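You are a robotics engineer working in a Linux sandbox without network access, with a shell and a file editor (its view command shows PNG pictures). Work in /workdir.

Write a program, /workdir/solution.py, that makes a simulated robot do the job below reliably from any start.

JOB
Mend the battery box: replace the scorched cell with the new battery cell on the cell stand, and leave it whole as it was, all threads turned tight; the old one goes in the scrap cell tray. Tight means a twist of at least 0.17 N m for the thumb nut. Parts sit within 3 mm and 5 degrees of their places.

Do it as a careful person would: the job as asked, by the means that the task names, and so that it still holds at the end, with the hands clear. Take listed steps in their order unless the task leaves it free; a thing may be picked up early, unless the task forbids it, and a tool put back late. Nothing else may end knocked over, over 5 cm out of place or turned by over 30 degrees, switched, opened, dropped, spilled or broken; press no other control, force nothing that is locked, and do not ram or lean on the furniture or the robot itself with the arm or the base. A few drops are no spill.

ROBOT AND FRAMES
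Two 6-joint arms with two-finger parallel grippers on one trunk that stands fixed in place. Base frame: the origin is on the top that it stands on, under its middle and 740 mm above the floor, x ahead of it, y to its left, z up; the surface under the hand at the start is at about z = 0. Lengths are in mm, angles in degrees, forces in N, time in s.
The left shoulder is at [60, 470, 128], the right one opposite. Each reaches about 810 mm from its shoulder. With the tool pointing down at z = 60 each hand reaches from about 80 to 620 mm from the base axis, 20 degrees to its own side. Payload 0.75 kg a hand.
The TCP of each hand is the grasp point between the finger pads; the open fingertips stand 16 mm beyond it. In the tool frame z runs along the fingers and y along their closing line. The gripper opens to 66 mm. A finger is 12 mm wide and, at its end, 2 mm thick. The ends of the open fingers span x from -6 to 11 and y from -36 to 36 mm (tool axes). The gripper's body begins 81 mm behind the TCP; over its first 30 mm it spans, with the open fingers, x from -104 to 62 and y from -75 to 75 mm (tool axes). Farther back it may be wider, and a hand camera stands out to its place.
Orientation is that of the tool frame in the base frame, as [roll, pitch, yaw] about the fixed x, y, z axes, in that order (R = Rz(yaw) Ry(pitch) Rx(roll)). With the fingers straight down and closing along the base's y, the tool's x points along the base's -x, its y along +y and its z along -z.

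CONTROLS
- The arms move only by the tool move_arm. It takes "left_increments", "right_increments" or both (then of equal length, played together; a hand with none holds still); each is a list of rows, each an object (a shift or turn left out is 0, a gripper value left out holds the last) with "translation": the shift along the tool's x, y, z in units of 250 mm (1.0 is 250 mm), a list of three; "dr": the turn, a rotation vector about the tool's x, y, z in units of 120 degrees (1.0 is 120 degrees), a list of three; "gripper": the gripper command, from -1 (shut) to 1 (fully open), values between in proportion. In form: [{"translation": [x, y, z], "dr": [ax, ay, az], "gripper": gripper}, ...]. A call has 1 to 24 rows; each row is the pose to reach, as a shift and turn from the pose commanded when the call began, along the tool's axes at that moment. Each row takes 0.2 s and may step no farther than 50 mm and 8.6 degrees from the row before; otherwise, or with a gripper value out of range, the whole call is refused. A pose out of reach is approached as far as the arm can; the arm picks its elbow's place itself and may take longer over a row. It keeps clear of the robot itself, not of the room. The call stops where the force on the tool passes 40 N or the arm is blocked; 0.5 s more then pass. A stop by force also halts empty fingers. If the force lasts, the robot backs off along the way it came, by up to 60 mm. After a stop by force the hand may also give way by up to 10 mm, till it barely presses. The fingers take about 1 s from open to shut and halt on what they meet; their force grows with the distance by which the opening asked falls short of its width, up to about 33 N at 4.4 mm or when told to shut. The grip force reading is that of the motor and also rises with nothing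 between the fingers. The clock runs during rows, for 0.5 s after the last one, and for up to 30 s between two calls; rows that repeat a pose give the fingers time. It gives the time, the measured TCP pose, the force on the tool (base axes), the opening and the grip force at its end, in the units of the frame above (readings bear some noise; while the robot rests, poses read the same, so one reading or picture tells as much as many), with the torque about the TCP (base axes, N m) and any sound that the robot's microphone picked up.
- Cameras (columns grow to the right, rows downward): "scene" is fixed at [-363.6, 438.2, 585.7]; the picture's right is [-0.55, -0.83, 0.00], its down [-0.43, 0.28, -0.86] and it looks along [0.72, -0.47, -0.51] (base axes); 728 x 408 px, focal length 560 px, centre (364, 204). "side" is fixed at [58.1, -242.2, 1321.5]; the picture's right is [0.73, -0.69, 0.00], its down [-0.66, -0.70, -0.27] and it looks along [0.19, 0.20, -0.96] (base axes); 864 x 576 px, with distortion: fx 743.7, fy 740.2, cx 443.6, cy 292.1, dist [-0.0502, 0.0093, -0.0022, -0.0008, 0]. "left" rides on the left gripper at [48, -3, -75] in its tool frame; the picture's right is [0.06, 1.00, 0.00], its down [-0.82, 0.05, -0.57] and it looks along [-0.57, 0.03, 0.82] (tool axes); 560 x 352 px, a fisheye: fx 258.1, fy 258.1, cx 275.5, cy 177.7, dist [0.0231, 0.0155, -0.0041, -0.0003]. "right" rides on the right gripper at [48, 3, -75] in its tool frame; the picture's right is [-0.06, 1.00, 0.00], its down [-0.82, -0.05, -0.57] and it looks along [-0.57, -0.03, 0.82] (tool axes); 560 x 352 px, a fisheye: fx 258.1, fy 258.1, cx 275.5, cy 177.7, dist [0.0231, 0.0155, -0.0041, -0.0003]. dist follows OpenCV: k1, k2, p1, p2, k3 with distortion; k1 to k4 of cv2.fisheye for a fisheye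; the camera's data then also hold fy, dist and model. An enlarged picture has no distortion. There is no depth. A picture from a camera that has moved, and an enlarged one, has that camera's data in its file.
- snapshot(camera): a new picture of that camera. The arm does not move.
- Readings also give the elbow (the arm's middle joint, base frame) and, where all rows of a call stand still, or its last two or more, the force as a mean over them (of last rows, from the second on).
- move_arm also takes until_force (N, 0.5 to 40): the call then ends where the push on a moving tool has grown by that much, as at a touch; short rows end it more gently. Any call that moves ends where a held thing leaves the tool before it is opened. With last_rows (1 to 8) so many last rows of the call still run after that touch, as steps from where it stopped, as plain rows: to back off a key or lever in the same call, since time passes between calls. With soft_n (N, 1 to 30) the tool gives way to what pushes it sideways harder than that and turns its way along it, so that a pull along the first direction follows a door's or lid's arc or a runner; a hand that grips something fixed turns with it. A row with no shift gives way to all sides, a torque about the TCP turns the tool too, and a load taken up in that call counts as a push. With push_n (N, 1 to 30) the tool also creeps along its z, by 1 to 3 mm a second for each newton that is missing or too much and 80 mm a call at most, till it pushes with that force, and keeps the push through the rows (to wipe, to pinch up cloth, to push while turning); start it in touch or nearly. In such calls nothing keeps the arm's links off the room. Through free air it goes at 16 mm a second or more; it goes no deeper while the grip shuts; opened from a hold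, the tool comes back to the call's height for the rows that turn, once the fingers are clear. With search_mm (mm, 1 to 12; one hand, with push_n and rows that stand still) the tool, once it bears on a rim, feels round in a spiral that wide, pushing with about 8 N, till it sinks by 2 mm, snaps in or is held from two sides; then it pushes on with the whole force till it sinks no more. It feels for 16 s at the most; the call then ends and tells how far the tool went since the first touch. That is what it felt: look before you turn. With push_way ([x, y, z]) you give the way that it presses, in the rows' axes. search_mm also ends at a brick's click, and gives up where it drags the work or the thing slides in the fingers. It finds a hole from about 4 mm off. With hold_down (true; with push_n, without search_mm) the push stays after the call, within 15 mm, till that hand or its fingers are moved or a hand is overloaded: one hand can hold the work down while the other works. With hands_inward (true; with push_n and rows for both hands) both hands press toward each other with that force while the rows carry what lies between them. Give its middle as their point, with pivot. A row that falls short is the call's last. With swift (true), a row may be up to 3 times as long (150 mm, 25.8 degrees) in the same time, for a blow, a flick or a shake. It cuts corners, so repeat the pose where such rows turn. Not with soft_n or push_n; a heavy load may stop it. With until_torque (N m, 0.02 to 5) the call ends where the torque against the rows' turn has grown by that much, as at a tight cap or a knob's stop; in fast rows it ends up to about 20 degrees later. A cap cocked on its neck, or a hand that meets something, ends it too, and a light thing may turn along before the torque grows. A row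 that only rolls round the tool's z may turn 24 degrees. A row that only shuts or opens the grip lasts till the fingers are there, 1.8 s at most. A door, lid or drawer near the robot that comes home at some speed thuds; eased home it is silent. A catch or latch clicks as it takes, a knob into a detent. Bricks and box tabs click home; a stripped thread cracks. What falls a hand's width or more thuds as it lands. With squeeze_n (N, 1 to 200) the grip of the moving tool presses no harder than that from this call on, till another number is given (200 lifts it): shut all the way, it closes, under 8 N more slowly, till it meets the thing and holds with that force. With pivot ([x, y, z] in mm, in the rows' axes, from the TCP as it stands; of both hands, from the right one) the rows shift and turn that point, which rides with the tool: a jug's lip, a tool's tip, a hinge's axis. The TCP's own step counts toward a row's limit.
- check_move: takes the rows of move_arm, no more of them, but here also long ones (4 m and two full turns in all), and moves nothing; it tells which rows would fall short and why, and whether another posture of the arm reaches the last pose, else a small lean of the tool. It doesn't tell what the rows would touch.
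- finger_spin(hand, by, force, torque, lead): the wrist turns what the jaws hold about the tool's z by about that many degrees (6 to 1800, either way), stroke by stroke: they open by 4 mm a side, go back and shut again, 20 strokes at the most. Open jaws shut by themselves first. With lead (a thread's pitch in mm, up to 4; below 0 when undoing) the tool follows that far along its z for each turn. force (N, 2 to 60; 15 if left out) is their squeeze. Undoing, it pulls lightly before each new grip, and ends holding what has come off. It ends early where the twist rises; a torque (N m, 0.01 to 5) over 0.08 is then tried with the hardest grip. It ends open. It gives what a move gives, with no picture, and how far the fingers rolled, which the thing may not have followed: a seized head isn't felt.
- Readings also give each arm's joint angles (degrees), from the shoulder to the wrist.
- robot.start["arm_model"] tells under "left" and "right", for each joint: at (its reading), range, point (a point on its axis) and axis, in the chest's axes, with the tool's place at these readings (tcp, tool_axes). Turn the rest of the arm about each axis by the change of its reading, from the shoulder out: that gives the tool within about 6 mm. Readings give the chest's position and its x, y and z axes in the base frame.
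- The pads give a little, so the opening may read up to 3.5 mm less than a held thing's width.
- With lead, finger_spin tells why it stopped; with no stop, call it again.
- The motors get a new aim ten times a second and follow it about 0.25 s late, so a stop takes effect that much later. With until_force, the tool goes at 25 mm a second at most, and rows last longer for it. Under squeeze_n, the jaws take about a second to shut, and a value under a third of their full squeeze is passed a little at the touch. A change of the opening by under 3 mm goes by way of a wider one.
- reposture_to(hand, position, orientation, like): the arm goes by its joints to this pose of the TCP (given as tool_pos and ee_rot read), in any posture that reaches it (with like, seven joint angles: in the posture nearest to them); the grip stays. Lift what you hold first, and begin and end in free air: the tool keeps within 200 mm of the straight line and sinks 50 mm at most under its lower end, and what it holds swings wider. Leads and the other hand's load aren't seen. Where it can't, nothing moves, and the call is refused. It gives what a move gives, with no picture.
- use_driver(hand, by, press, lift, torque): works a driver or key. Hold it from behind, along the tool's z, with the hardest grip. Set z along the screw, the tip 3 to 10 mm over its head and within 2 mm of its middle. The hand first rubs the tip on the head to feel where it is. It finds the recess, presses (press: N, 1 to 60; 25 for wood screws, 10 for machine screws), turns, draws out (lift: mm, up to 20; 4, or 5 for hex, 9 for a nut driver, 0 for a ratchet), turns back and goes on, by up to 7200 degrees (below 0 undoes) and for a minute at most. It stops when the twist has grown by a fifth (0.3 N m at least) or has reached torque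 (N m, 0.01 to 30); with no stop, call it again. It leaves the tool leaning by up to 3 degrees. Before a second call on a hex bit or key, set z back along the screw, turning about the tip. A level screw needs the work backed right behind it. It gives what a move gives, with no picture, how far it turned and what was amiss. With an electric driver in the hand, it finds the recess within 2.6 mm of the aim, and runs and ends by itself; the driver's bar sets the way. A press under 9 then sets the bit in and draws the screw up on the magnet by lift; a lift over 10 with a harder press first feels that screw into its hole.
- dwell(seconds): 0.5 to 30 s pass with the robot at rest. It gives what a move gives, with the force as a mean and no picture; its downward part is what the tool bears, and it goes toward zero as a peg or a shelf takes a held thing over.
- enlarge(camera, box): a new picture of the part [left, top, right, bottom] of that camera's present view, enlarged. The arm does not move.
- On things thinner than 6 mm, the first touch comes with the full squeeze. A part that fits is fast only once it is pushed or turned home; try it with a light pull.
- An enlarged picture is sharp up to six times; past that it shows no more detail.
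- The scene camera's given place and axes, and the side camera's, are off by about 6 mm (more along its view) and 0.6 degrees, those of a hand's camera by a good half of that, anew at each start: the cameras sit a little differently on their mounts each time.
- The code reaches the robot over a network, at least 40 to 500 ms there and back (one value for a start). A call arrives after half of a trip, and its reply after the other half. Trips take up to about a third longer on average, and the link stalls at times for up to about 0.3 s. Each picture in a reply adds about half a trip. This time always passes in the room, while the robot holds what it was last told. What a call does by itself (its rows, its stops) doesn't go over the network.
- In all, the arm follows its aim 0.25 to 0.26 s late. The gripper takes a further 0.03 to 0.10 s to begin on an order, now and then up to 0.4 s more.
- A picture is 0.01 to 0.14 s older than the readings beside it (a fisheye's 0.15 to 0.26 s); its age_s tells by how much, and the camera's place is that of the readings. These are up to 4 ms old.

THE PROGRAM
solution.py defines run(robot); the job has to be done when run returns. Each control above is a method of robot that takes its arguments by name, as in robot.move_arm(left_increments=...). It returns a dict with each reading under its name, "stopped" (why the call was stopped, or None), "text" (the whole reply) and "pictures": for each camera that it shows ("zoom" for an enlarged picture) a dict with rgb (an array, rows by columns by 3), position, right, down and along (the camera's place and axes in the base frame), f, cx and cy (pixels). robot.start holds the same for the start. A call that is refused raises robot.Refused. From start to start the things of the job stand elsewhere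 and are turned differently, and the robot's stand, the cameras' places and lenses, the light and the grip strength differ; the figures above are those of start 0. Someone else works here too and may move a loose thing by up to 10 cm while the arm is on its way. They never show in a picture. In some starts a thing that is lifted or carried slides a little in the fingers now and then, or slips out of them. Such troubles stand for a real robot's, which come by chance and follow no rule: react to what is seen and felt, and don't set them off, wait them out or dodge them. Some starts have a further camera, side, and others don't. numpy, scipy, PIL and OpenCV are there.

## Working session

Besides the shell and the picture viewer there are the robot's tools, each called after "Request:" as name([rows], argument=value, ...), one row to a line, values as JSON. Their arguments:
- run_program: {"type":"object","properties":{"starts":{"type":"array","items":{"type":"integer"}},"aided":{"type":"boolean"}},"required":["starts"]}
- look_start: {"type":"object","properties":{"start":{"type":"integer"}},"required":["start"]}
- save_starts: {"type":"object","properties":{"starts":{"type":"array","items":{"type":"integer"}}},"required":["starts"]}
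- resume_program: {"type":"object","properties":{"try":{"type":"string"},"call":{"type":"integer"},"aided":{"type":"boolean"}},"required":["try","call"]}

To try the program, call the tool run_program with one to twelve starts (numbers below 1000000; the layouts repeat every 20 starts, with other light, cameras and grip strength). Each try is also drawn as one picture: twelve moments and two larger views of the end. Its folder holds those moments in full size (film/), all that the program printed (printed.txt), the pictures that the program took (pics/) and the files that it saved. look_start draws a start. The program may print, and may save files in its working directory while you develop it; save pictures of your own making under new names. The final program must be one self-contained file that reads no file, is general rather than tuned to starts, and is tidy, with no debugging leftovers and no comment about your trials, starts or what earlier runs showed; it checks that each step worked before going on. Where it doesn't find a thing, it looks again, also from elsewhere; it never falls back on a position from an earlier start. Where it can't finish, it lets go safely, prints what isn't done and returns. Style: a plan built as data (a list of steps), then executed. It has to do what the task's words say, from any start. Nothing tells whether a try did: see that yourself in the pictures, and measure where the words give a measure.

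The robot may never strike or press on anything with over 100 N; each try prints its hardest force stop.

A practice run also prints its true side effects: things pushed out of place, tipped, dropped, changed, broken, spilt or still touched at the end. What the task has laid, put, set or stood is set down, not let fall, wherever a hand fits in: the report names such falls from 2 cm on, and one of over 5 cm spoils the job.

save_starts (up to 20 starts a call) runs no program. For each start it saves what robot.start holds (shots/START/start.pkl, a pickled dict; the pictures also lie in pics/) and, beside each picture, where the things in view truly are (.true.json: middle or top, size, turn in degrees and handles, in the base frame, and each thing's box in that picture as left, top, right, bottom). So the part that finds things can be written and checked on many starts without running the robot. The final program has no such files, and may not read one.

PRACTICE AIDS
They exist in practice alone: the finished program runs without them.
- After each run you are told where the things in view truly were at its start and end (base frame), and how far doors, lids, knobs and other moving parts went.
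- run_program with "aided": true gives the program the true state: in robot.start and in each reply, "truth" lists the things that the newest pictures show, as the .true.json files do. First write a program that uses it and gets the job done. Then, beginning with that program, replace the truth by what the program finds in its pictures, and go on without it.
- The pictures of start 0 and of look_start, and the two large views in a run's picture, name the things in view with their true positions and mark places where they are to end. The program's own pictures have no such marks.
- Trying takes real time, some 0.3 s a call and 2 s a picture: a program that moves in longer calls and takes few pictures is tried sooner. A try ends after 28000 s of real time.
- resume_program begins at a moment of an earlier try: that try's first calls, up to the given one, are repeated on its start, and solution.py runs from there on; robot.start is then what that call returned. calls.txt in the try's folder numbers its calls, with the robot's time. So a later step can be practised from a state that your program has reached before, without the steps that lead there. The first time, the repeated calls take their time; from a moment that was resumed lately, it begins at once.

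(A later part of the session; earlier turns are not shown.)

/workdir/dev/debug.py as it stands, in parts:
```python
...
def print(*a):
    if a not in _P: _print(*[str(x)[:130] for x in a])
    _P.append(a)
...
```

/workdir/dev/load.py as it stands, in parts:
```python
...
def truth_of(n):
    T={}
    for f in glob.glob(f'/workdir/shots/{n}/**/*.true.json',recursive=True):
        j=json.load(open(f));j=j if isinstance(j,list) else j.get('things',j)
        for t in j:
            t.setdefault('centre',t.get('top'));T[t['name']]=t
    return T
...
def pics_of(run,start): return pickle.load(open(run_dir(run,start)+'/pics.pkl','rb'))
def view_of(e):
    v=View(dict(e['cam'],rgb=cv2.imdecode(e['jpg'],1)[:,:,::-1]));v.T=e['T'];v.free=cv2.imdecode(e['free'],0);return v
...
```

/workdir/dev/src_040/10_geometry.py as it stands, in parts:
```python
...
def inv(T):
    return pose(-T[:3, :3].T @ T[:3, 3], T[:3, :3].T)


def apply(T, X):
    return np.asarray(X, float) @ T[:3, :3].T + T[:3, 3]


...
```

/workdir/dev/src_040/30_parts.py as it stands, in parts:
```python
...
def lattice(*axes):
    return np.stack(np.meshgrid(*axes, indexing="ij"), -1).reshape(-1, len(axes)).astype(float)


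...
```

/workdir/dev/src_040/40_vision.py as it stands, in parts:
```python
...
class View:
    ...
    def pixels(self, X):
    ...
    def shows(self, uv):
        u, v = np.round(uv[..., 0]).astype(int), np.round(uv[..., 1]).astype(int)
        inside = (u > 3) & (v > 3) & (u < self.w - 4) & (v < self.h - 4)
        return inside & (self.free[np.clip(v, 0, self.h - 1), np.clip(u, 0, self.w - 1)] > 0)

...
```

View /workdir/v/a.png

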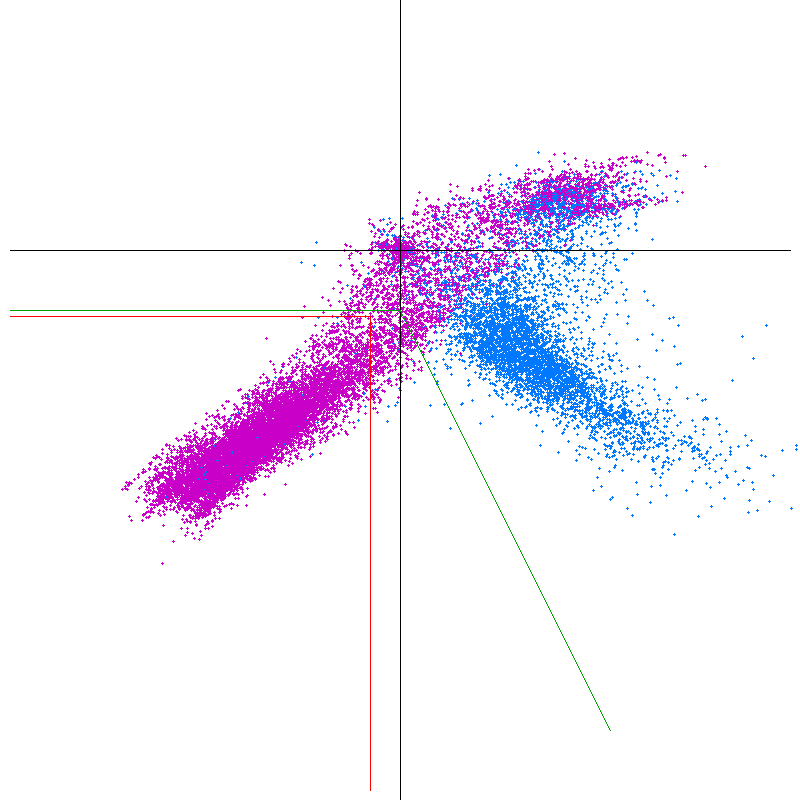

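```bash
cd /workdir && cat dev/src/70_skills.py
```

```text
# ---------------------------------------------------------------- picking and placing

STEP_BACK = pose((23.5, 0, 0))          # from a grip to where the hand's camera has all of the part in view
Hold = namedtuple("Hold", "overlap rank strain arm T grip")


def plain_grip(arm, kind, offset=FINGERTIPS[0]):
    """The tool's pose in the frame of a part that it grips, with the part's middle at the tool's x = offset."""
    heading = 90 if kind.lean else 90 * arm.side
    return pointing_down((0, 0, kind.grip), heading, kind.lean) @ pose((-offset, 0, -FINGERTIPS[2]))


def reaches(arm, G, lift):
    """Whether the hand gets to G and above it, clear of its shoulder and the pole, and with its wrist well bent."""
    distance, bearing, swivel = arm.polar(G @ pose((0, 0, -HAND / 2)))
    postures = (arm.solve(pose((*8 * rot_z(bearing)[:2, 0], dz)) @ G) for dz in (0, lift))
    return (abs(swivel) < 150 and distance > min(140 + abs(swivel), 180) - max(G[2, 3] - 20, 0) / 3
            and (G[0, 3] > SHOULDER[0] or arm.side * G[1, 3] < 0)
            and all(q is not None and q[4] > 28 and abs(q[3]) < 75 for q in postures))


def reaches_seat(bench, arm, thing):
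    G = bench.seat_of(thing) @ plain_grip(arm, thing.kind.upright)
    return reaches(arm, G, ROD_TOP + HEADROOM - thing.seat[2, 3])


def holds(arm, kind, T, relief, grips=None, any_turn=False):
    """Ways to hold a part at T with one of these grips, the roomiest first. A round part counts as turned any way."""
    grips, wider, found = grips or [plain_grip(arm, kind)], relief.furnished([], 10), []
    for (rank, grip), turn in product(enumerate(grips), range(0, 360, 20 if kind.round or any_turn else 360)):
        G = T @ flat(0, 0, turn) @ grip
        if all(reaches(arm, G @ back, kind.height - kind.grip + 32) for back in (pose(), STEP_BACK)):
            hand = apply(G, hand_bulk(kind.least_gape))
            overlap = np.maximum(relief.at(hand) - hand[:, 2], 0).sum()
            strain = abs(arm.polar(G)[2]) / 50 - min(wider.clearance(apply(G, hand_bulk(kind.gape))), 10)
            found.append(Hold(overlap, rank, strain, arm, T @ flat(0, 0, turn), grip))
    return sorted(found, key=lambda hold: hold[:3])


def glide(arm, G, heights):
    """Goes in stages to these heights over G; tells whether the way was free."""
    for height in heights:
        arm.move(raised(G, height), pace=max(3, abs(arm.tool[2, 3] - G[2, 3] - height) / 5))
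        if arm.tool[2, 3] > G[2, 3] + height + 5 and arm.push > 6:
            arm.relax()
            arm.forget_command()
            return False
    return True


def press(arm, G, heights):
    """Goes down in stages until the hand bears on something; tells whether it does."""
    free = arm.push
    for height in heights:
        arm.move(raised(G, height), pace=3, touching=True)
        lag = arm.tool[2, 3] - G[2, 3] - height
        if lag > 3.5 or lag > 0.6 and arm.push > free + 4:
            return True
    return False


def settle(arm, G):
    """Goes down the last millimetres in small steps, as the joints stick and slip, and stays there."""
    for _ in range(10):
        gap = arm.tool[2, 3] - G[2, 3]
        if gap < 0.7 or arm.push > 12:
            break
        arm.sink(max(0.6, gap / 3))
    arm.relax()


def hover(bench, arm, thing, grip):
    """Brings the open hand over the thing, so that its camera has it in plain view; warily where room is short."""
    kind, G = thing.kind, thing.T @ grip
    above = raised(G @ STEP_BACK, kind.height - kind.grip + 30)
    bench.use(arm)
    if thing.place != "box" and bench.standing(10, [thing]).clearance(apply(G, hand_bulk(kind.gape))) < 0:
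        bench.travel(arm, above, kind.least_gape, until_force=15)
    else:
        bench.travel(arm, above, kind.gape)


def straddle(bench, arm, thing, grip):
    """Brings the open fingers round the thing."""
    kind = thing.kind
    above, slack = kind.height - kind.grip + 20, np.array([1.5 if kind.round else 3, 1.5, kind.slack])
    hover(bench, arm, thing, grip)
    bench.expect(arm, thing)
    for extra in (0, 0.2, 0.4, 0.8):
        if glide(arm, thing.T @ grip, (above, 14, 8, 3.5)):
            settle(arm, thing.T @ grip)
        bench.expect(arm, thing)
        if (abs(inv(thing.T @ grip) @ arm.tool)[:3, 3] < slack + extra).all():
            return
        above = 20
    raise Trouble(f"the hand does not come to rest at the {thing.name}")


def take_hold(bench, arm, thing):
    arm.grip(0)
    if abs(arm.opening + 1.3 - thing.kind.width) > 1.5:
        arm.grip(thing.kind.gape)
        raise Trouble(f"the grip on the {thing.name} has the wrong width")
    held = inv(arm.tool) @ thing.T
    held[1, 3] = 0
    if thing.kind.lean:
        righted = thing.kind.lies[thing.kind.lies.index(thing.kind) - 1]
        held, thing.kind, thing.awry = held @ thing.kind.frame @ inv(righted.frame), righted, True
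    bench.note(thing, "hand", held, [0.5, 1, 1, 1, 1, 1], arm)


def let_go(bench, arm, place, T, sigma):
    thing = arm.held
    arm.relax()
    bench.note(thing, place, T, sigma)
    arm.grip(thing.kind.gape)
    arm.move(raised(arm.tool, T[2, 3] + thing.kind.height + 22 - apply(arm.tool, FINGERTIPS)[2]), pace=8)


def sees_held(bench, arm, *others):
    return any(bench.look(arm, *others, arm.held, margin=margin) for margin in (1.25, 1.8))


def look_in_hand(bench, arm, *others):
    if not sees_held(bench, arm, *others):
        arm.held.awry = True
        raise Trouble(f"the {arm.held.name} is not seen as it was gripped")


def pick_up(bench, thing, arms):
    """Takes a thing off the table, with one of these hands if it can. Each miss calls for another grip."""
    kind, relief = thing.kind, bench.standing(0, [thing])
    if not kind.grip:
        raise Trouble(f"the {thing.name} lies upside down")
    ways = [hold for arm in bench.arms for hold in
            holds(arm, kind, thing.T, relief, [skew @ plain_grip(arm, kind) for skew in [pose(), *kind.skews()]])]
    if not ways:
        raise Trouble(f"no hand reaches the {thing.name}")
    ways.sort(key=lambda way: ((way.overlap + 20) * (1 + (way.rank > 0) + 2 * (way.arm not in arms)),
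                               way.rank, way.arm.polar(thing.T)[0]))
    hold = ways[thing.misses % len(ways)]
    if hold.overlap or hold.rank or thing.misses:
        bench.relief.make_room([thing])
    thing.misses += 1
    bench.note(thing, thing.place, hold.T, [2, 2, 0.1, 0.1, 0.1, 1])
    straddle(bench, hold.arm, thing, hold.grip)
    take_hold(bench, hold.arm, thing)
    thing.awry |= hold.rank > 0
    hold.arm.move(raised(hold.arm.tool, 20), pace=6)
    look_in_hand(bench, hold.arm)


def take_out(bench, thing, arms):
    able = [arm for arm in bench.arms if reaches_seat(bench, arm, thing)]
    if not able:
        raise Trouble(f"no hand reaches the {thing.name}")
    arm = min(able, key=lambda a: (a not in arms, a.polar(thing.T)[0]))
    (unscrew if thing.kind is NUT else draw_out)(bench, arm, thing)


def draw_out(bench, arm, thing):
    """Lifts a part off the rods or out of its pocket, and gives way if it jams."""
    straddle(bench, arm, thing, plain_grip(arm, thing.kind))
    gap = max(thing.T[2, 3] - bench.seat_of(thing)[2, 3], 0)
    take_hold(bench, arm, thing)
    G = bench.seat_of(thing) @ inv(thing.T) if gap > 4 else raised(arm.tool, -gap)
    for height in np.arange(gap + 4, thing.entry + 14, 7):
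        arm.move(raised(G, height), pace=3, touching=True)
        if G[2, 3] + height - arm.tool[2, 3] > 5 and arm.push < -8:
            press(arm, G, np.arange(arm.tool[2, 3] - G[2, 3], -5, -4))
            let_go(bench, arm, "box", bench.seat_of(thing), DRIFT["box"][1])
            raise Trouble(f"the {thing.name} jams")
    arm.move(raised(G, ROD_TOP + HEADROOM - thing.seat[2, 3]), pace=8)
    look_in_hand(bench, arm)


def free_spot(bench, arm, taker):
    """Where on the bare table the arm can leave its part for the taker: near the box but out of the way of the work."""
    kind, grip, arms = arm.held.kind, inv(arm.held.T), {arm, taker}
    tight, snug, wide = (bench.standing(margin) for margin in (0, 10, 20))
    places = lattice(np.arange(-160, 520, 10), np.arange(-660, 661, 10), [0])
    spans = {a: norm(places[:, :2] - a.shoulder[:2]) for a in bench.arms}
    cost = {NUT: 2, HOOD: 0.2}.get(kind, 0.8) * norm(places - bench.nest.T[:3, 3])
    cost += sum(np.interp(spans[a], (210, 280, 480, 560), (200, 0, 80, 220)) for a in arms)
    cost += sum(np.maximum(640 - spans[a], 0) for a in bench.arms if a not in arms)
    shunned = [NEW_CELL] + [SPACER, BAR, BOARD] * (kind is HOOD)        # a tall part bars the hand from a low one
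    cost += sum(6 * np.maximum(70 + kind.half[1] - norm(places - t.T[:3, 3]), 0)
                for t in bench.things.values() if t.place == "table" and t.kind in shunned)
    options, rated, cramped = [], [], []
    for turn in [0] if kind.round else range(-180, 180, 30):
        foot = apply(flat(0, 0, turn), kind.bulk(12)[::2])
        bare = (snug.at(places[:, None] + foot).max(1) == 0) & np.all([abs(spans[a] - 385) < 175 for a in arms], 0)
        options += [(cost[i] + 0.4 * abs(turn), *places[i, :2], turn) for i in np.flatnonzero(bare)]
    options.sort()
    for cost, x, y, turn in options[:250] + options[250::5]:
        if len(rated) > 30 or any(total < cost + 150 or norm(T[:2, 3] - (x, y)) < 50 for total, T in rated):
            continue
        both = holds(arm, kind, flat(x, y, turn), tight, [grip])[:1] + holds(taker, kind, flat(x, y, turn), tight)[:1]
        hands = [apply(hold.T @ hold.grip, hand_bulk(kind.gape)) for hold in both]
        if len(both) == 2 and all(snug.clearance(hand) > 0 and wide.clearance(hand) > -20 for hand in hands):
            rated.append((cost + 0.3 * bench.route(arm, raised(both[0].T, CARRY_HEIGHT) @ grip)[0], both[0].T))
        elif len(both) == 2 and all(tight.clearance(hand) > 0 for hand in hands):
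            cramped.append((-min(map(snug.clearance, hands)), both[0].T))
    if not rated + cramped:
        raise Trouble(f"there is no room on the table for the {arm.held.name}")
    return min(rated or cramped, key=lambda r: r[0])[1]


def set_down(bench, arm, spot, place="table"):
    """Lowers the held part till it bears; by feel alone if it is not seen how it sits in the fingers."""
    thing = arm.held
    bench.travel(arm, raised(spot, 30) @ inv(thing.T))
    seen = sees_held(bench, arm)
    G, heights = spot @ inv(thing.T), (22, 15, 9) if seen else (26,)
    bears = not glide(arm, G, heights) or press(arm, G, np.arange(heights[-1] - 4.5, -14, -2.5))
    if not bears or seen and thing.world[2, 3] > spot[2, 3] + 6:
        bench.relief.stand(apply(spot, thing.kind.bulk() * (1, 1, 0.2)))
        raise Trouble(f"the {thing.name} does not meet the {place} where it should")
    let_go(bench, arm, place, flat(*thing.world[:2, 3], yaw_of(thing.world), spot[2, 3]), [2, 2, 0.1, 0.1, 0.1, 1])
    bench.expect(arm, thing)


def park(bench, arm, taker=None):
    set_down(bench, arm, free_spot(bench, arm, taker or arm))


def bring(bench, thing, arms, neatly=False):
    """Gets the thing into one of these hands, by way of the table if it takes another hand or grip."""
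    if not arms:
        raise Trouble(f"no hand reaches the place for the {thing.name}")
    for _ in range(10):
        if thing.holder in arms and not (neatly and thing.awry):
            return thing.holder
        if thing.holder:
            park(bench, thing.holder, thing.holder if thing.holder in arms else arms[0])
        elif thing.place:
            (take_out if thing.place == "box" else pick_up)(bench, thing, arms)
        else:
            bench.find(thing)
    raise Trouble(f"no good grip on the {thing.name} is to be had")


def sight_rods(bench, arm, thing):
    """Holds the part aside, so that one picture shows both it and where it has to go."""
    over = at_height(bench.seat_of(thing), ROD_TOP + HEADROOM + 4) @ inv(thing.T)
    aside = (-22 * (thing.kind is NUT), 0, 0) if thing.kind.round else (35, 3.5 * thing.kind.half[0] * arm.side, 0)
    bench.travel(arm, over @ pose(aside))
    look_in_hand(bench, arm)
    if not bench.look(arm, bench.nest, bench.carrier, margin=1.05) and thing.kind is not NUT:     # the hood hides it
        raise Trouble("the carrier is not seen in its nest")
    arm.move(at_height(bench.seat_of(thing), ROD_TOP + HEADROOM + 4) @ inv(thing.T), pace=12)


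def rock(bench, arm, G):
    """Works a part that has caught on the rods to and fro under a light push, and presses on toward G."""
    height = arm.tool[2, 3] - G[2, 3] - 2.5
    for sway in (1.5, -1.5, 0):
        arm.move(pose(sway * bench.carrier.T[:3, 1]) @ raised(G, height), pace=0.7, touching=True)
    arm.relax()
    press(arm, G, np.r_[np.arange(height - 1.5, 0, -5), -2, -5, -8])


def insert(bench, arm, thing):
    """Lowers a held part to its seat; where it catches on the way, it is eased off and tried a little aside."""
    gap = entry = thing.entry
    sight_rods(bench, arm, thing)
    glide(arm, bench.seat_of(thing) @ inv(thing.T), [entry + 21, entry + 15])
    look_in_hand(bench, arm, bench.nest)
    for aside in np.array([(0, 0), (0, 0), (0, -1), (0, 1), (-1, 0), (1, 0), (0, 0)]):
        G = flat(*aside * (1.3 if gap > entry - 3 else 0.8), 0) @ bench.seat_of(thing) @ inv(thing.T)
        if norm(G[:2, 3] - arm.tool[:2, 3]) > 6:
            break
        glide(arm, G, gap + np.array([9, 5.5, 2.5]))
        press(arm, G, np.r_[np.arange(gap - 1.5, 0, -5), -2, -5, -8])
        if not thing.kind.round and 5 < arm.tool[2, 3] - G[2, 3] < entry - 4:
            rock(bench, arm, G)
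        look_in_hand(bench, arm, bench.nest)
        gap = thing.world[2, 3] - bench.seat_of(thing)[2, 3]
        if gap < min(0.62 * entry, 5):
            return let_go(bench, arm, "box", bench.seat_of(thing), DRIFT["box"][0])
    raise Trouble(f"the {thing.name} does not go in")


def sits(bench, thing, height=None):
    """Whether a part of the box is seen in its place."""
    seat = bench.seat_of(thing) if height is None else at_height(bench.seat_of(thing), height)
    arm = min(bench.arms, key=lambda a: (not reaches_seat(bench, a, thing), norm(a.tool[:3, 3] - seat[:3, 3])))
    hover(bench, arm, thing, plain_grip(arm, thing.kind))
    if not bench.look(arm, bench.nest, thing):
        return False
    miss = inv(seat) @ thing.T
    return norm(miss[:2, 3]) < 3 and miss[2, 3] < 3.5 and tilt_of(miss) < (5 if thing.kind.round else 8)


# ---------------------------------------------------------------- the thumb nuts

STROKE, NUT_GAPE = 234.0, 34.0
TIGHT, TIGHT_ENOUGH = 0.27, 0.21        # N m: the twist aimed at, and the least accepted where the fingers slip


def regrip(arm, swivel):
    """Lets go of the nut, turns the hand to this angle from the middle of its range, and grips again."""
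    arm.roll(swivel - arm.side * arm.command[5], jaws=(NUT_GAPE, 0))
    if abs(arm.opening + 1 - NUT.width) > 2:
        arm.grip(NUT.gape)
        raise Trouble("the fingers have missed the nut")


def unscrew(bench, arm, nut):
    hood = bench.things["hood"]
    straddle(bench, arm, nut, plain_grip(arm, NUT, 0))
    swivel = arm.side * arm.command[5]
    turns = (bench.seat_of(nut)[2, 3] - nut.T[2, 3]) / THREAD_PITCH
    for stroke in range(int(np.ceil((max(turns, 0.5) + 0.7) * 360 / STROKE))):
        regrip(arm, STROKE / 2)
        arm.roll(-STROKE, lead=THREAD_PITCH * (stroke * STROKE < turns * 360))
    regrip(arm, swivel + 60)
    arm.roll(-60)
    bench.note(nut, "box", bench.seat_of(nut))
    take_hold(bench, arm, nut)
    G = arm.tool
    glide(arm, G, (4, 8))
    if not bench.look(arm, hood) or apply(hood.T @ inv(hood.seat), nut.seat[:3, 3])[2] > nut.seat[2, 3] + 2.5:
        press(arm, G, (4, 0, -3))
        let_go(bench, arm, "box", nut.world, DRIFT["box"][1])
        bench.note(hood, "box", bench.seat_of(hood), DRIFT["box"][0])
        raise Trouble(f"the {nut.name} has not come off")
    glide(arm, G, [25])
    look_in_hand(bench, arm)


def run_down(bench, arm, nut):
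    """Spins the nut down till it bears on the hood, the last turn slowly."""
    straddle(bench, arm, nut, plain_grip(arm, NUT, 0))
    turns = (nut.T[2, 3] - HOOD_TOP) / THREAD_PITCH
    while turns > -2.5:
        regrip(arm, -STROKE / 2)
        turns -= STROKE / 360
        if arm.roll(STROKE, 23.5 if turns > 0.8 else 11.2, THREAD_PITCH * (turns > 0), until_torque=0.08):
            arm.roll(-arm.side * arm.command[5], jaws=(NUT.gape, None))
            return bench.note(nut, "box", at_height(bench.seat_of(nut), HOOD_TOP), [0.6, 0.6, 1.5, 0.2, 0.2, 0])
    arm.grip(NUT.gape)
    raise Trouble(f"the {nut.name} does not run down")


def twist_tight(bench, arm, nut):
    """Turns on in small steps until the wrist's torque, less its friction, shows the nut tight."""
    straddle(bench, arm, nut, plain_grip(arm, NUT, 2.5))
    arm.roll(-30)
    idle = []
    for _ in range(6):
        arm.roll(3)
        idle.append(arm.torque)
    regrip(arm, arm.side * arm.command[5])
    twists = [0, 0]
    while sorted(twists)[-2] < TIGHT and len(twists) < 16 and arm.opening > NUT.width - 2:
        arm.roll(1 if twists[-1] > TIGHT else 3)
        twists.append(arm.torque - np.median(idle))
    arm.grip(NUT.gape)
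    arm.move(raised(arm.tool, 35), pace=8)
    return sorted(twists)[-2] >= TIGHT_ENOUGH
```

```bash
cd /workdir/dev && cat src/55_relief.py; cat debug.py mk.sh; python3 - <<'E'
from load import *
print(truth_of(10)['cell stand'])
ims=[]
for run,start in ((31,410),(32,419),(38,622),(31,418)):
    P=pics_of(run,start);c=np.array(truth_of(start%20)['cell stand']['centre']);best=[]
    for i,e in enumerate(P):
        v=view_of(e);X=apply(inv(v.T),c[None]+lattice((-25,25),(-25,25),[0]));uv=v.pixels(X)
        if v.shows(uv).all() and X[:,2].min()>10: best.append((np.ptp(uv,axis=0).max(),i,uv.mean(0)))
    best.sort(key=lambda b:-b[0])
    for s,i,m in best[:2]:
        v=view_of(P[i]);h=int(s*.7)
        ims.append(cv2.resize(cv2.getRectSubPix(np.ascontiguousarray(v.rgb[:,:,::-1]),(2*h,2*h),tuple(map(float,m))),(300,300),interpolation=cv2.INTER_CUBIC))
cv2.imwrite('/workdir/v/a.png',np.vstack([np.hstack(ims[:4]),np.hstack(ims[4:8])]))
E
```

```text
# ---------------------------------------------------------------- the table

WORK_AREA = (200, 0), 420                              # middle and half width of what the hands reach
TRAVEL_HEIGHT, CARRY_HEIGHT = 90.0, 28.0               # kept over the table by the empty hand, and by a part in it
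HEADROOM = 15.0                                        # kept over what stands on the table
ELBOW_ROOM, ELBOW_SLOPE = 100, 2.8                     # near the work, things are no higher than this or lean away
POLE_FOOT, POLE_RADIUS, POLE_SLOPE = 45.0, 25.0, -0.58  # the robot's own camera pole, which leans back


class Relief:
    """How high things stand on the table, on a grid."""

    STEP, CORNER, SIZE, CEILING = 10.0, np.array([-300.0, -750.0]), (105, 151), 280.0

    def __init__(self, heights=None):
        self.heights = np.full(self.SIZE, self.CEILING) if heights is None else heights

    @classmethod
    def carved(cls, views, known):
        """All but the known things. Space counts as free where the green top was seen through it."""
        levels = np.arange(0, cls.CEILING + 1, 20)
        points = lattice(*(c + cls.STEP * np.arange(n) for c, n in zip(cls.CORNER, cls.SIZE)), levels)
        free, top, votes = points[:, 2] == cls.CEILING, points[::len(levels)], 0
        for view in views:
            free[~free] = view.probe("bare", apply(inv(view.T), points[~free]))[1]
            seen, bare = view.probe("bare or glare", apply(inv(view.T), top))
            votes += (bare - 0.5 * seen) * (view.T[2, 3] / norm(top - view.T[:3, 3])) ** 3
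        free[::len(levels)] &= votes > 0                 # shiny things mirror the top; steep views count most
        relief = cls(levels[free.reshape(*cls.SIZE, -1).argmax(2)])
        relief.heights[relief.around(known, 20)] = 0
        relief.make_room(known)
        return relief

    def make_room(self, things):
        """Takes what is hidden near these things to be low or to lean away, but for the robot's own parts."""
        near = self.around(things, ELBOW_ROOM)
        depth = self.STEP * (cv2.distanceTransform(np.uint8(self.heights > 20), cv2.DIST_L2, 5) - 1)
        self.heights[near] = np.minimum(self.heights, np.maximum(ELBOW_SLOPE * depth, ELBOW_ROOM))[near]
        for side in (-1, 1):
            self.heights[self.footprint(SHOULDER * (1, side, 1) + outline([Round(125, 0)], SHOULDER, 30)[0])] = 60
        for z in range(40, 320, 20):
            radius = POLE_RADIUS if z > 100 else POLE_FOOT
            self.stand(outline([Round(radius, z + radius / 2, x=POLE_SLOPE * max(z - 80, 0))], np.zeros(3), 9)[0])

    def around(self, things, margin):
        return np.any([self.footprint(apply(thing.world, thing.kind.bulk(margin))) for thing in things], 0)

    def footprint(self, points):
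        mask = np.zeros(self.SIZE, np.uint8)
        cells = np.round((points[:, :2] - self.CORNER) / self.STEP)[:, ::-1].astype(np.int32)
        return cv2.fillConvexPoly(mask, cv2.convexHull(cells), 1) > 0

    def stand(self, points):
        self.heights = np.maximum(self.heights, self.footprint(points) * points[:, 2].max())

    def furnished(self, things, margin):
        """With these things standing on it, and all made wider by the margin."""
        relief = Relief(self.heights)
        for thing in things:
            relief.stand(apply(thing.world, thing.kind.bulk()))
        size = 2 * int(margin / self.STEP) + 1
        return Relief(cv2.dilate(relief.heights, cv2.getStructuringElement(cv2.MORPH_ELLIPSE, (size, size))))

    def at(self, points):
        cells = np.clip(np.round((points[..., :2] - self.CORNER) / self.STEP).astype(int), 0, np.subtract(self.SIZE, 1))
        return self.heights[cells[..., 0], cells[..., 1]]

    def clearance(self, points):
        """How far the points lie above what stands on the table."""
        heights = self.at(points)
        return np.where(heights > 0, points[..., 2] - heights, 1e3).min(-1)


def route(arm, goal, bulk, relief):
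    """The cheapest way from above the tool to above the goal, as its cost and its waypoints. Height is costly."""
    level, step, slope = (CARRY_HEIGHT, 14, 3.3) if arm.held else (TRAVEL_HEIGHT, 22, 1.5)
    length, change = norm(goal[:2, 3] - arm.tool[:2, 3]), np.subtract(arm.polar(goal), arm.polar(arm.tool))
    leans = np.array([untwist(inv(pointing_down(T[:3, 3], heading_of(T))) @ T) for T in (arm.tool, goal)])
    last = 1 + int(max(length / step, abs(change[1] + change[2]) / 10, norm(leans).sum() / 10))
    detours = lattice(np.roll(np.arange(-14, 6), -14) * step, np.roll(np.arange(-7, 8), -7) * 9)
    low = np.minimum(relief.furnished([], 20).heights, BOX.height)      # tall things may be passed closely at the ends
    reliefs = [Relief(np.maximum(relief.furnished([], margin).heights, low)) for margin in (0, 10, 20)]
    stages, cost = [], np.where(detours.any(1), np.inf, 0)
    for i in range(last + 1):
        knot, inward = arm.polar(arm.tool) + change * i / last, min(i, last - i)
        relief, floor = reliefs[min(inward, 2)], min(level, 20 + 2 * length * inward / last)
        lean = twist(np.maximum(1 - 10 * np.array([i, last - i]) / (norm(leans) + 1e-9), 0) @ leans)
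        distance, heading = knot[0] + detours[:, 0], knot[1] + knot[2] + detours[:, 1]
        place = complex(*arm.shoulder[:2]) + distance * np.exp(1j * RAD * knot[1])
        x, y, z = apply(pointing_down((0, 0, 0), 0) @ lean, bulk).T
        points = place[:, None] + np.exp(1j * RAD * heading)[:, None] * (x + 1j * y)
        top = np.sqrt(np.maximum((UPPER_ARM + FOREARM - 12) ** 2 - distance ** 2, 0)) + SHOULDER[2] - HAND
        need = HEADROOM - relief.clearance(np.stack([points.real, points.imag, z + 0 * points.real], -1))
        need = np.maximum(need, np.minimum(floor - z.min(), np.maximum(top, 20 - z.min())))
        price = 1 + (np.maximum(need + z.min() - level, 0) / 50) ** 2
        price += np.maximum([need - top, 200 - distance, abs(heading - knot[1]) - 148], 0).sum(0)
        came_from = None
        if stages:
            gaps = np.hypot(abs(place[:, None] - stages[-1][0]), 1.2 * (heading[:, None] - stages[-1][1]))
            costs = np.where(gaps < 2.3 * step, gaps * price[:, None] + cost, np.inf)
            came_from, cost = costs.argmin(1), costs.min(1)
        stages.append((place, heading, need, lean, came_from))
    poses, i = [], 0
    for place, heading, need, lean, came_from in stages[::-1]:
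        poses.insert(0, pointing_down((place[i].real, place[i].imag, need[i]), heading[i]) @ lean)
        i = i if came_from is None else came_from[i]
    path = np.array(poses)[:, :3, 3]
    path[[0, -1], 2] = np.maximum(path[[0, -1], 2], (arm.tool[2, 3], goal[2, 3]))
    along = np.r_[0, np.cumsum(norm(np.diff(path[:, :2], axis=0)))]
    arch = np.minimum(np.maximum.accumulate(path[:, 2]), np.maximum.accumulate(path[::-1, 2])[::-1])
    heights = (arch - slope * abs(along - along[:, None])).max(1)
    return cost[0], [at_height(T, z) for T, z in zip(poses, heights)]




# ======== development wrapper ========
import pickle, time, traceback, sys
np.set_printoptions(precision=1, suppress=True, linewidth=200)
_LOG=[];_PICS=[];_B={};_depth=[0]
def _t(): return _B['b'].arms[0].readings['t'] if 'b' in _B else 0
def _log(*a):
    _LOG.append('%6.1f c%-4d'%(_t(),_B.get('calls',0))+'  '*_depth[0]+' '.join(str(x) for x in a))
_TN={'hood':'battery hood','board':'board','bar':'bar','spacer':'spacer','new cell':'battery cell','scorched cell':'scorched','left nut':'nut','right nut':'nut','carrier':'carrier','tray':'tray','box':'battery hood'}
def _truth(th):
    c=apply(th.world,(0,0,th.kind.height/2+4*(th.name=='carrier')));L=[t for t in _B.get('truth') or [] if _TN.get(th.name,'?') in t['name'] and 'centre' in t]
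    if not L: return ''
    t=min(L,key=lambda t:norm(c-t['centre']))
    if th.name=='box': _B['off']=np.r_[(c-t['centre'])[:2],0]
    return 'TRUE %s tilt %s yaw %s d %s'%(np.array(t['centre']),t.get('tilt'),t.get('yaw'),c-_B.get('off',0)-t['centre'])
class _Robot:
    def __init__(s,r): s._r=r;s.start=r.start;s.Refused=r.Refused
    def __getattr__(s,n):
        def f(**k):
            r=getattr(s._r,n)(**k);_B['calls']=_B.get('calls',0)+1
            if r.get('pictures'): _B['truth']=r.get('truth')
            ex=[l for l in r['text'].split('\n') if any(w in l.lower() for w in('sound','thud','crack','click','heard'))]
            ex+=[l for l in r['text'].split('\n') if 'out of reach' in l]
            if r.get('t',0)>globals().get('T_CAP',2700): raise SystemError('cap')
            if ex or r.get('stopped'): _log('!!',n,r.get('stopped'),ex)
            return r
        return f
_vi=View.__init__
def _view_init(s,p):
    _vi(s,p);s.n=len(_PICS);_PICS.append(dict(jpg=cv2.imencode('.jpg',s.rgb[:,:,::-1],[1,92])[1],fits=[],tag='',cam={k:v for k,v in p.items() if k!='rgb'},view=s))
    if len(_PICS)>1: _close(_PICS[-2])
def _close(e):
    v=e.pop('view',None)
    if v is not None: e['free']=cv2.imencode('.png',v.free)[1];e['T']=v.T
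View.__init__=_view_init
_fi=Fit.__init__;_F=[]
def _fit_init(s,view,*a,**k):
    _fi(s,view,*a,**k);_F.append(s);del _F[:-4]
Fit.__init__=_fit_init
_ab=Belief.absorb
def _absorb(s,H,fit,*a): _B['fit']=fit;_ab(s,H,fit,*a)
Belief.absorb=_absorb
_me=Bench.measure
def _measure(s,arm,th,view,*a,**k):
    _F.clear();_B['fit']=None;r=_me(s,arm,th,view,*a,**k);e=_PICS[view.n];e['tag']+=' '+th.name+('' if r else '!')
    f=_B['fit'] or max(_F,key=lambda f:f.support)
    e['fits'].append(view.pixels(apply(f.T,f.visible(f.T)[0])).astype(np.float16))
    e.setdefault('cases',[]).append(dict(name=th.name,place=th.place,start=f.start,covs=[x.cov for x in _F],screens=[(t.name,inv(view.T)@t.world) for t in s.things.values() if t.place and t is not th],ok=r))
    _log('p%d'%view.n,arm.name[0],th.name,th.place,'ok' if r else 'FAIL','/'.join('%.2f'%x.support for x in _F),'n%d'%f.count,f.shift,'at',th.world[:3,3],'tilt %.1f'%tilt_of(th.world),('in %s'%th.T[:3,3] if th.holder else ''),_truth(th))
    return r
Bench.measure=_measure
_mv=Arm.move
def _move(s,*w,**k):
    try: _mv(s,*w,**k)
    finally: _log('mv',s.name[0],w[-1][:3,3],'h%.0f'%heading_of(w[-1]),'err',s.tool[:3,3]-w[-1][:3,3],'F%.1f'%s.push,'o%.1f'%s.opening,('top %.0f'%max(x[2,3] for x in w) if len(w)>1 else ''),'T' if k.get('touching') else '')
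Arm.move=_move
_ro=Arm.roll
def _roll(s,angle,*a,**k):
    r=_ro(s,angle,*a,**k);_log('roll %.0f q6 %.0f'%(angle,s.q[5]),s.tool[:3,3],'M%.2f F%.1f o%.1f g%.0f'%(s.torque,s.push,s.opening,s.readings[s.name+'_finger_force']));return r
Arm.roll=_roll
def _trace(f,name):
    def g(*a,**k):
        _log('>',name,*[x.name for x in a if hasattr(x,'name')]);_depth[0]+=1
        try: return f(*a,**k)
        except Trouble as e:
            if not hasattr(e,'seen'): e.seen=1;_log('TROUBLE',e)
            raise
        finally: _depth[0]-=1
    return g
for _n in 'straddle take_hold let_go draw_out set_down rock pick_up insert sight_rods unscrew run_down twist_tight press sits'.split():
    if _n in globals(): globals()[_n]=_trace(globals()[_n],_n)
for _n in ("find","find_in","identify"): setattr(Bench,_n,_trace(getattr(Bench,_n),_n))
_st=straddle
def straddle(b,a,t,g):
    if t.place!='box': h=apply(t.T@g,hand_bulk(t.kind.least_gape));_log('hold',untwist(inv(plain_grip(a,t.kind))@g),'overlap %.0f'%np.maximum(b.standing(0,[t]).at(h)-h[:,2],0).sum())
    return _st(b,a,t,g)
_ca=Bench.candidates
def _cand(s,th,*a):
    r=_ca(s,th,*a);_log('cands',[(round(float(m),2),th.kind.lies.index(k),T[:3,3].round().tolist(),round(yaw_of(T)),round(tilt_of(T))) for m,k,T in r[:3]]);return r
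Bench.candidates=_cand
_print=print;_P=[]
def print(*a):
    if a not in _P: _print(*[str(x)[:130] for x in a])
    _P.append(a)
_at=attempt;_STATES={}
def _state(b):
    return dict(calls=_B.get('calls',0),cov=b.belief.cov.copy(),relief=b.relief.heights.copy(),arms=[(a.errors.copy(),a.mount,a.command.copy()) for a in b.arms],off=_B.get('off',0),
        things={n:(t.T,t.place,t.holder and t.holder.name,t.seat) for n,t in b.things.items()},standing=b.standing(0).heights)
def attempt(b,title,*a):
    _B['b']=b;_STATES[title]=_state(b);_log('==',title,'cpu %.0f'%time.process_time());r=_at(b,title,*a);_save()
    if title==globals().get('STOP_AFTER'): raise SystemError('stop')
    return r
def _save():
    open('log.txt','w').write('\n'.join(_LOG)+'\n')
_run=run
def run(robot):
    try: _run(_Robot(robot))
    except SystemError: pass
    except Exception: _log(traceback.format_exc());print(traceback.format_exc()[-120:])
    finally:
        _STATES['end']=_state(_B['b']);_save()
        for e in _PICS:_close(e)
        pickle.dump(_PICS,open('pics.pkl','wb'));pickle.dump(_STATES,open('states.pkl','wb'));print('t',_t(),'calls',_B['calls'],'pics',len(_PICS))
#!/bin/bash
# mk.sh [extra python line]  -> debug build ; mk.sh final -> clean build
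cd /workdir
if [ "$1" = final ]; then cat dev/src/*.py > solution.py; else (cat dev/src/*.py dev/debug.py; echo "$1") > solution.py; fi
python3 -c "import ast;ast.parse(open('solution.py').read());exec(open('solution.py').read())" && wc -l solution.py
{'name': 'cell stand', 'centre': [150.0, -280.0, 9.0], 'size': [52.0, 52.0, 18.0], 'yaw': -90.0, 'tilt': 0, 'foot_top_z': [0.0, 18.0]}
```

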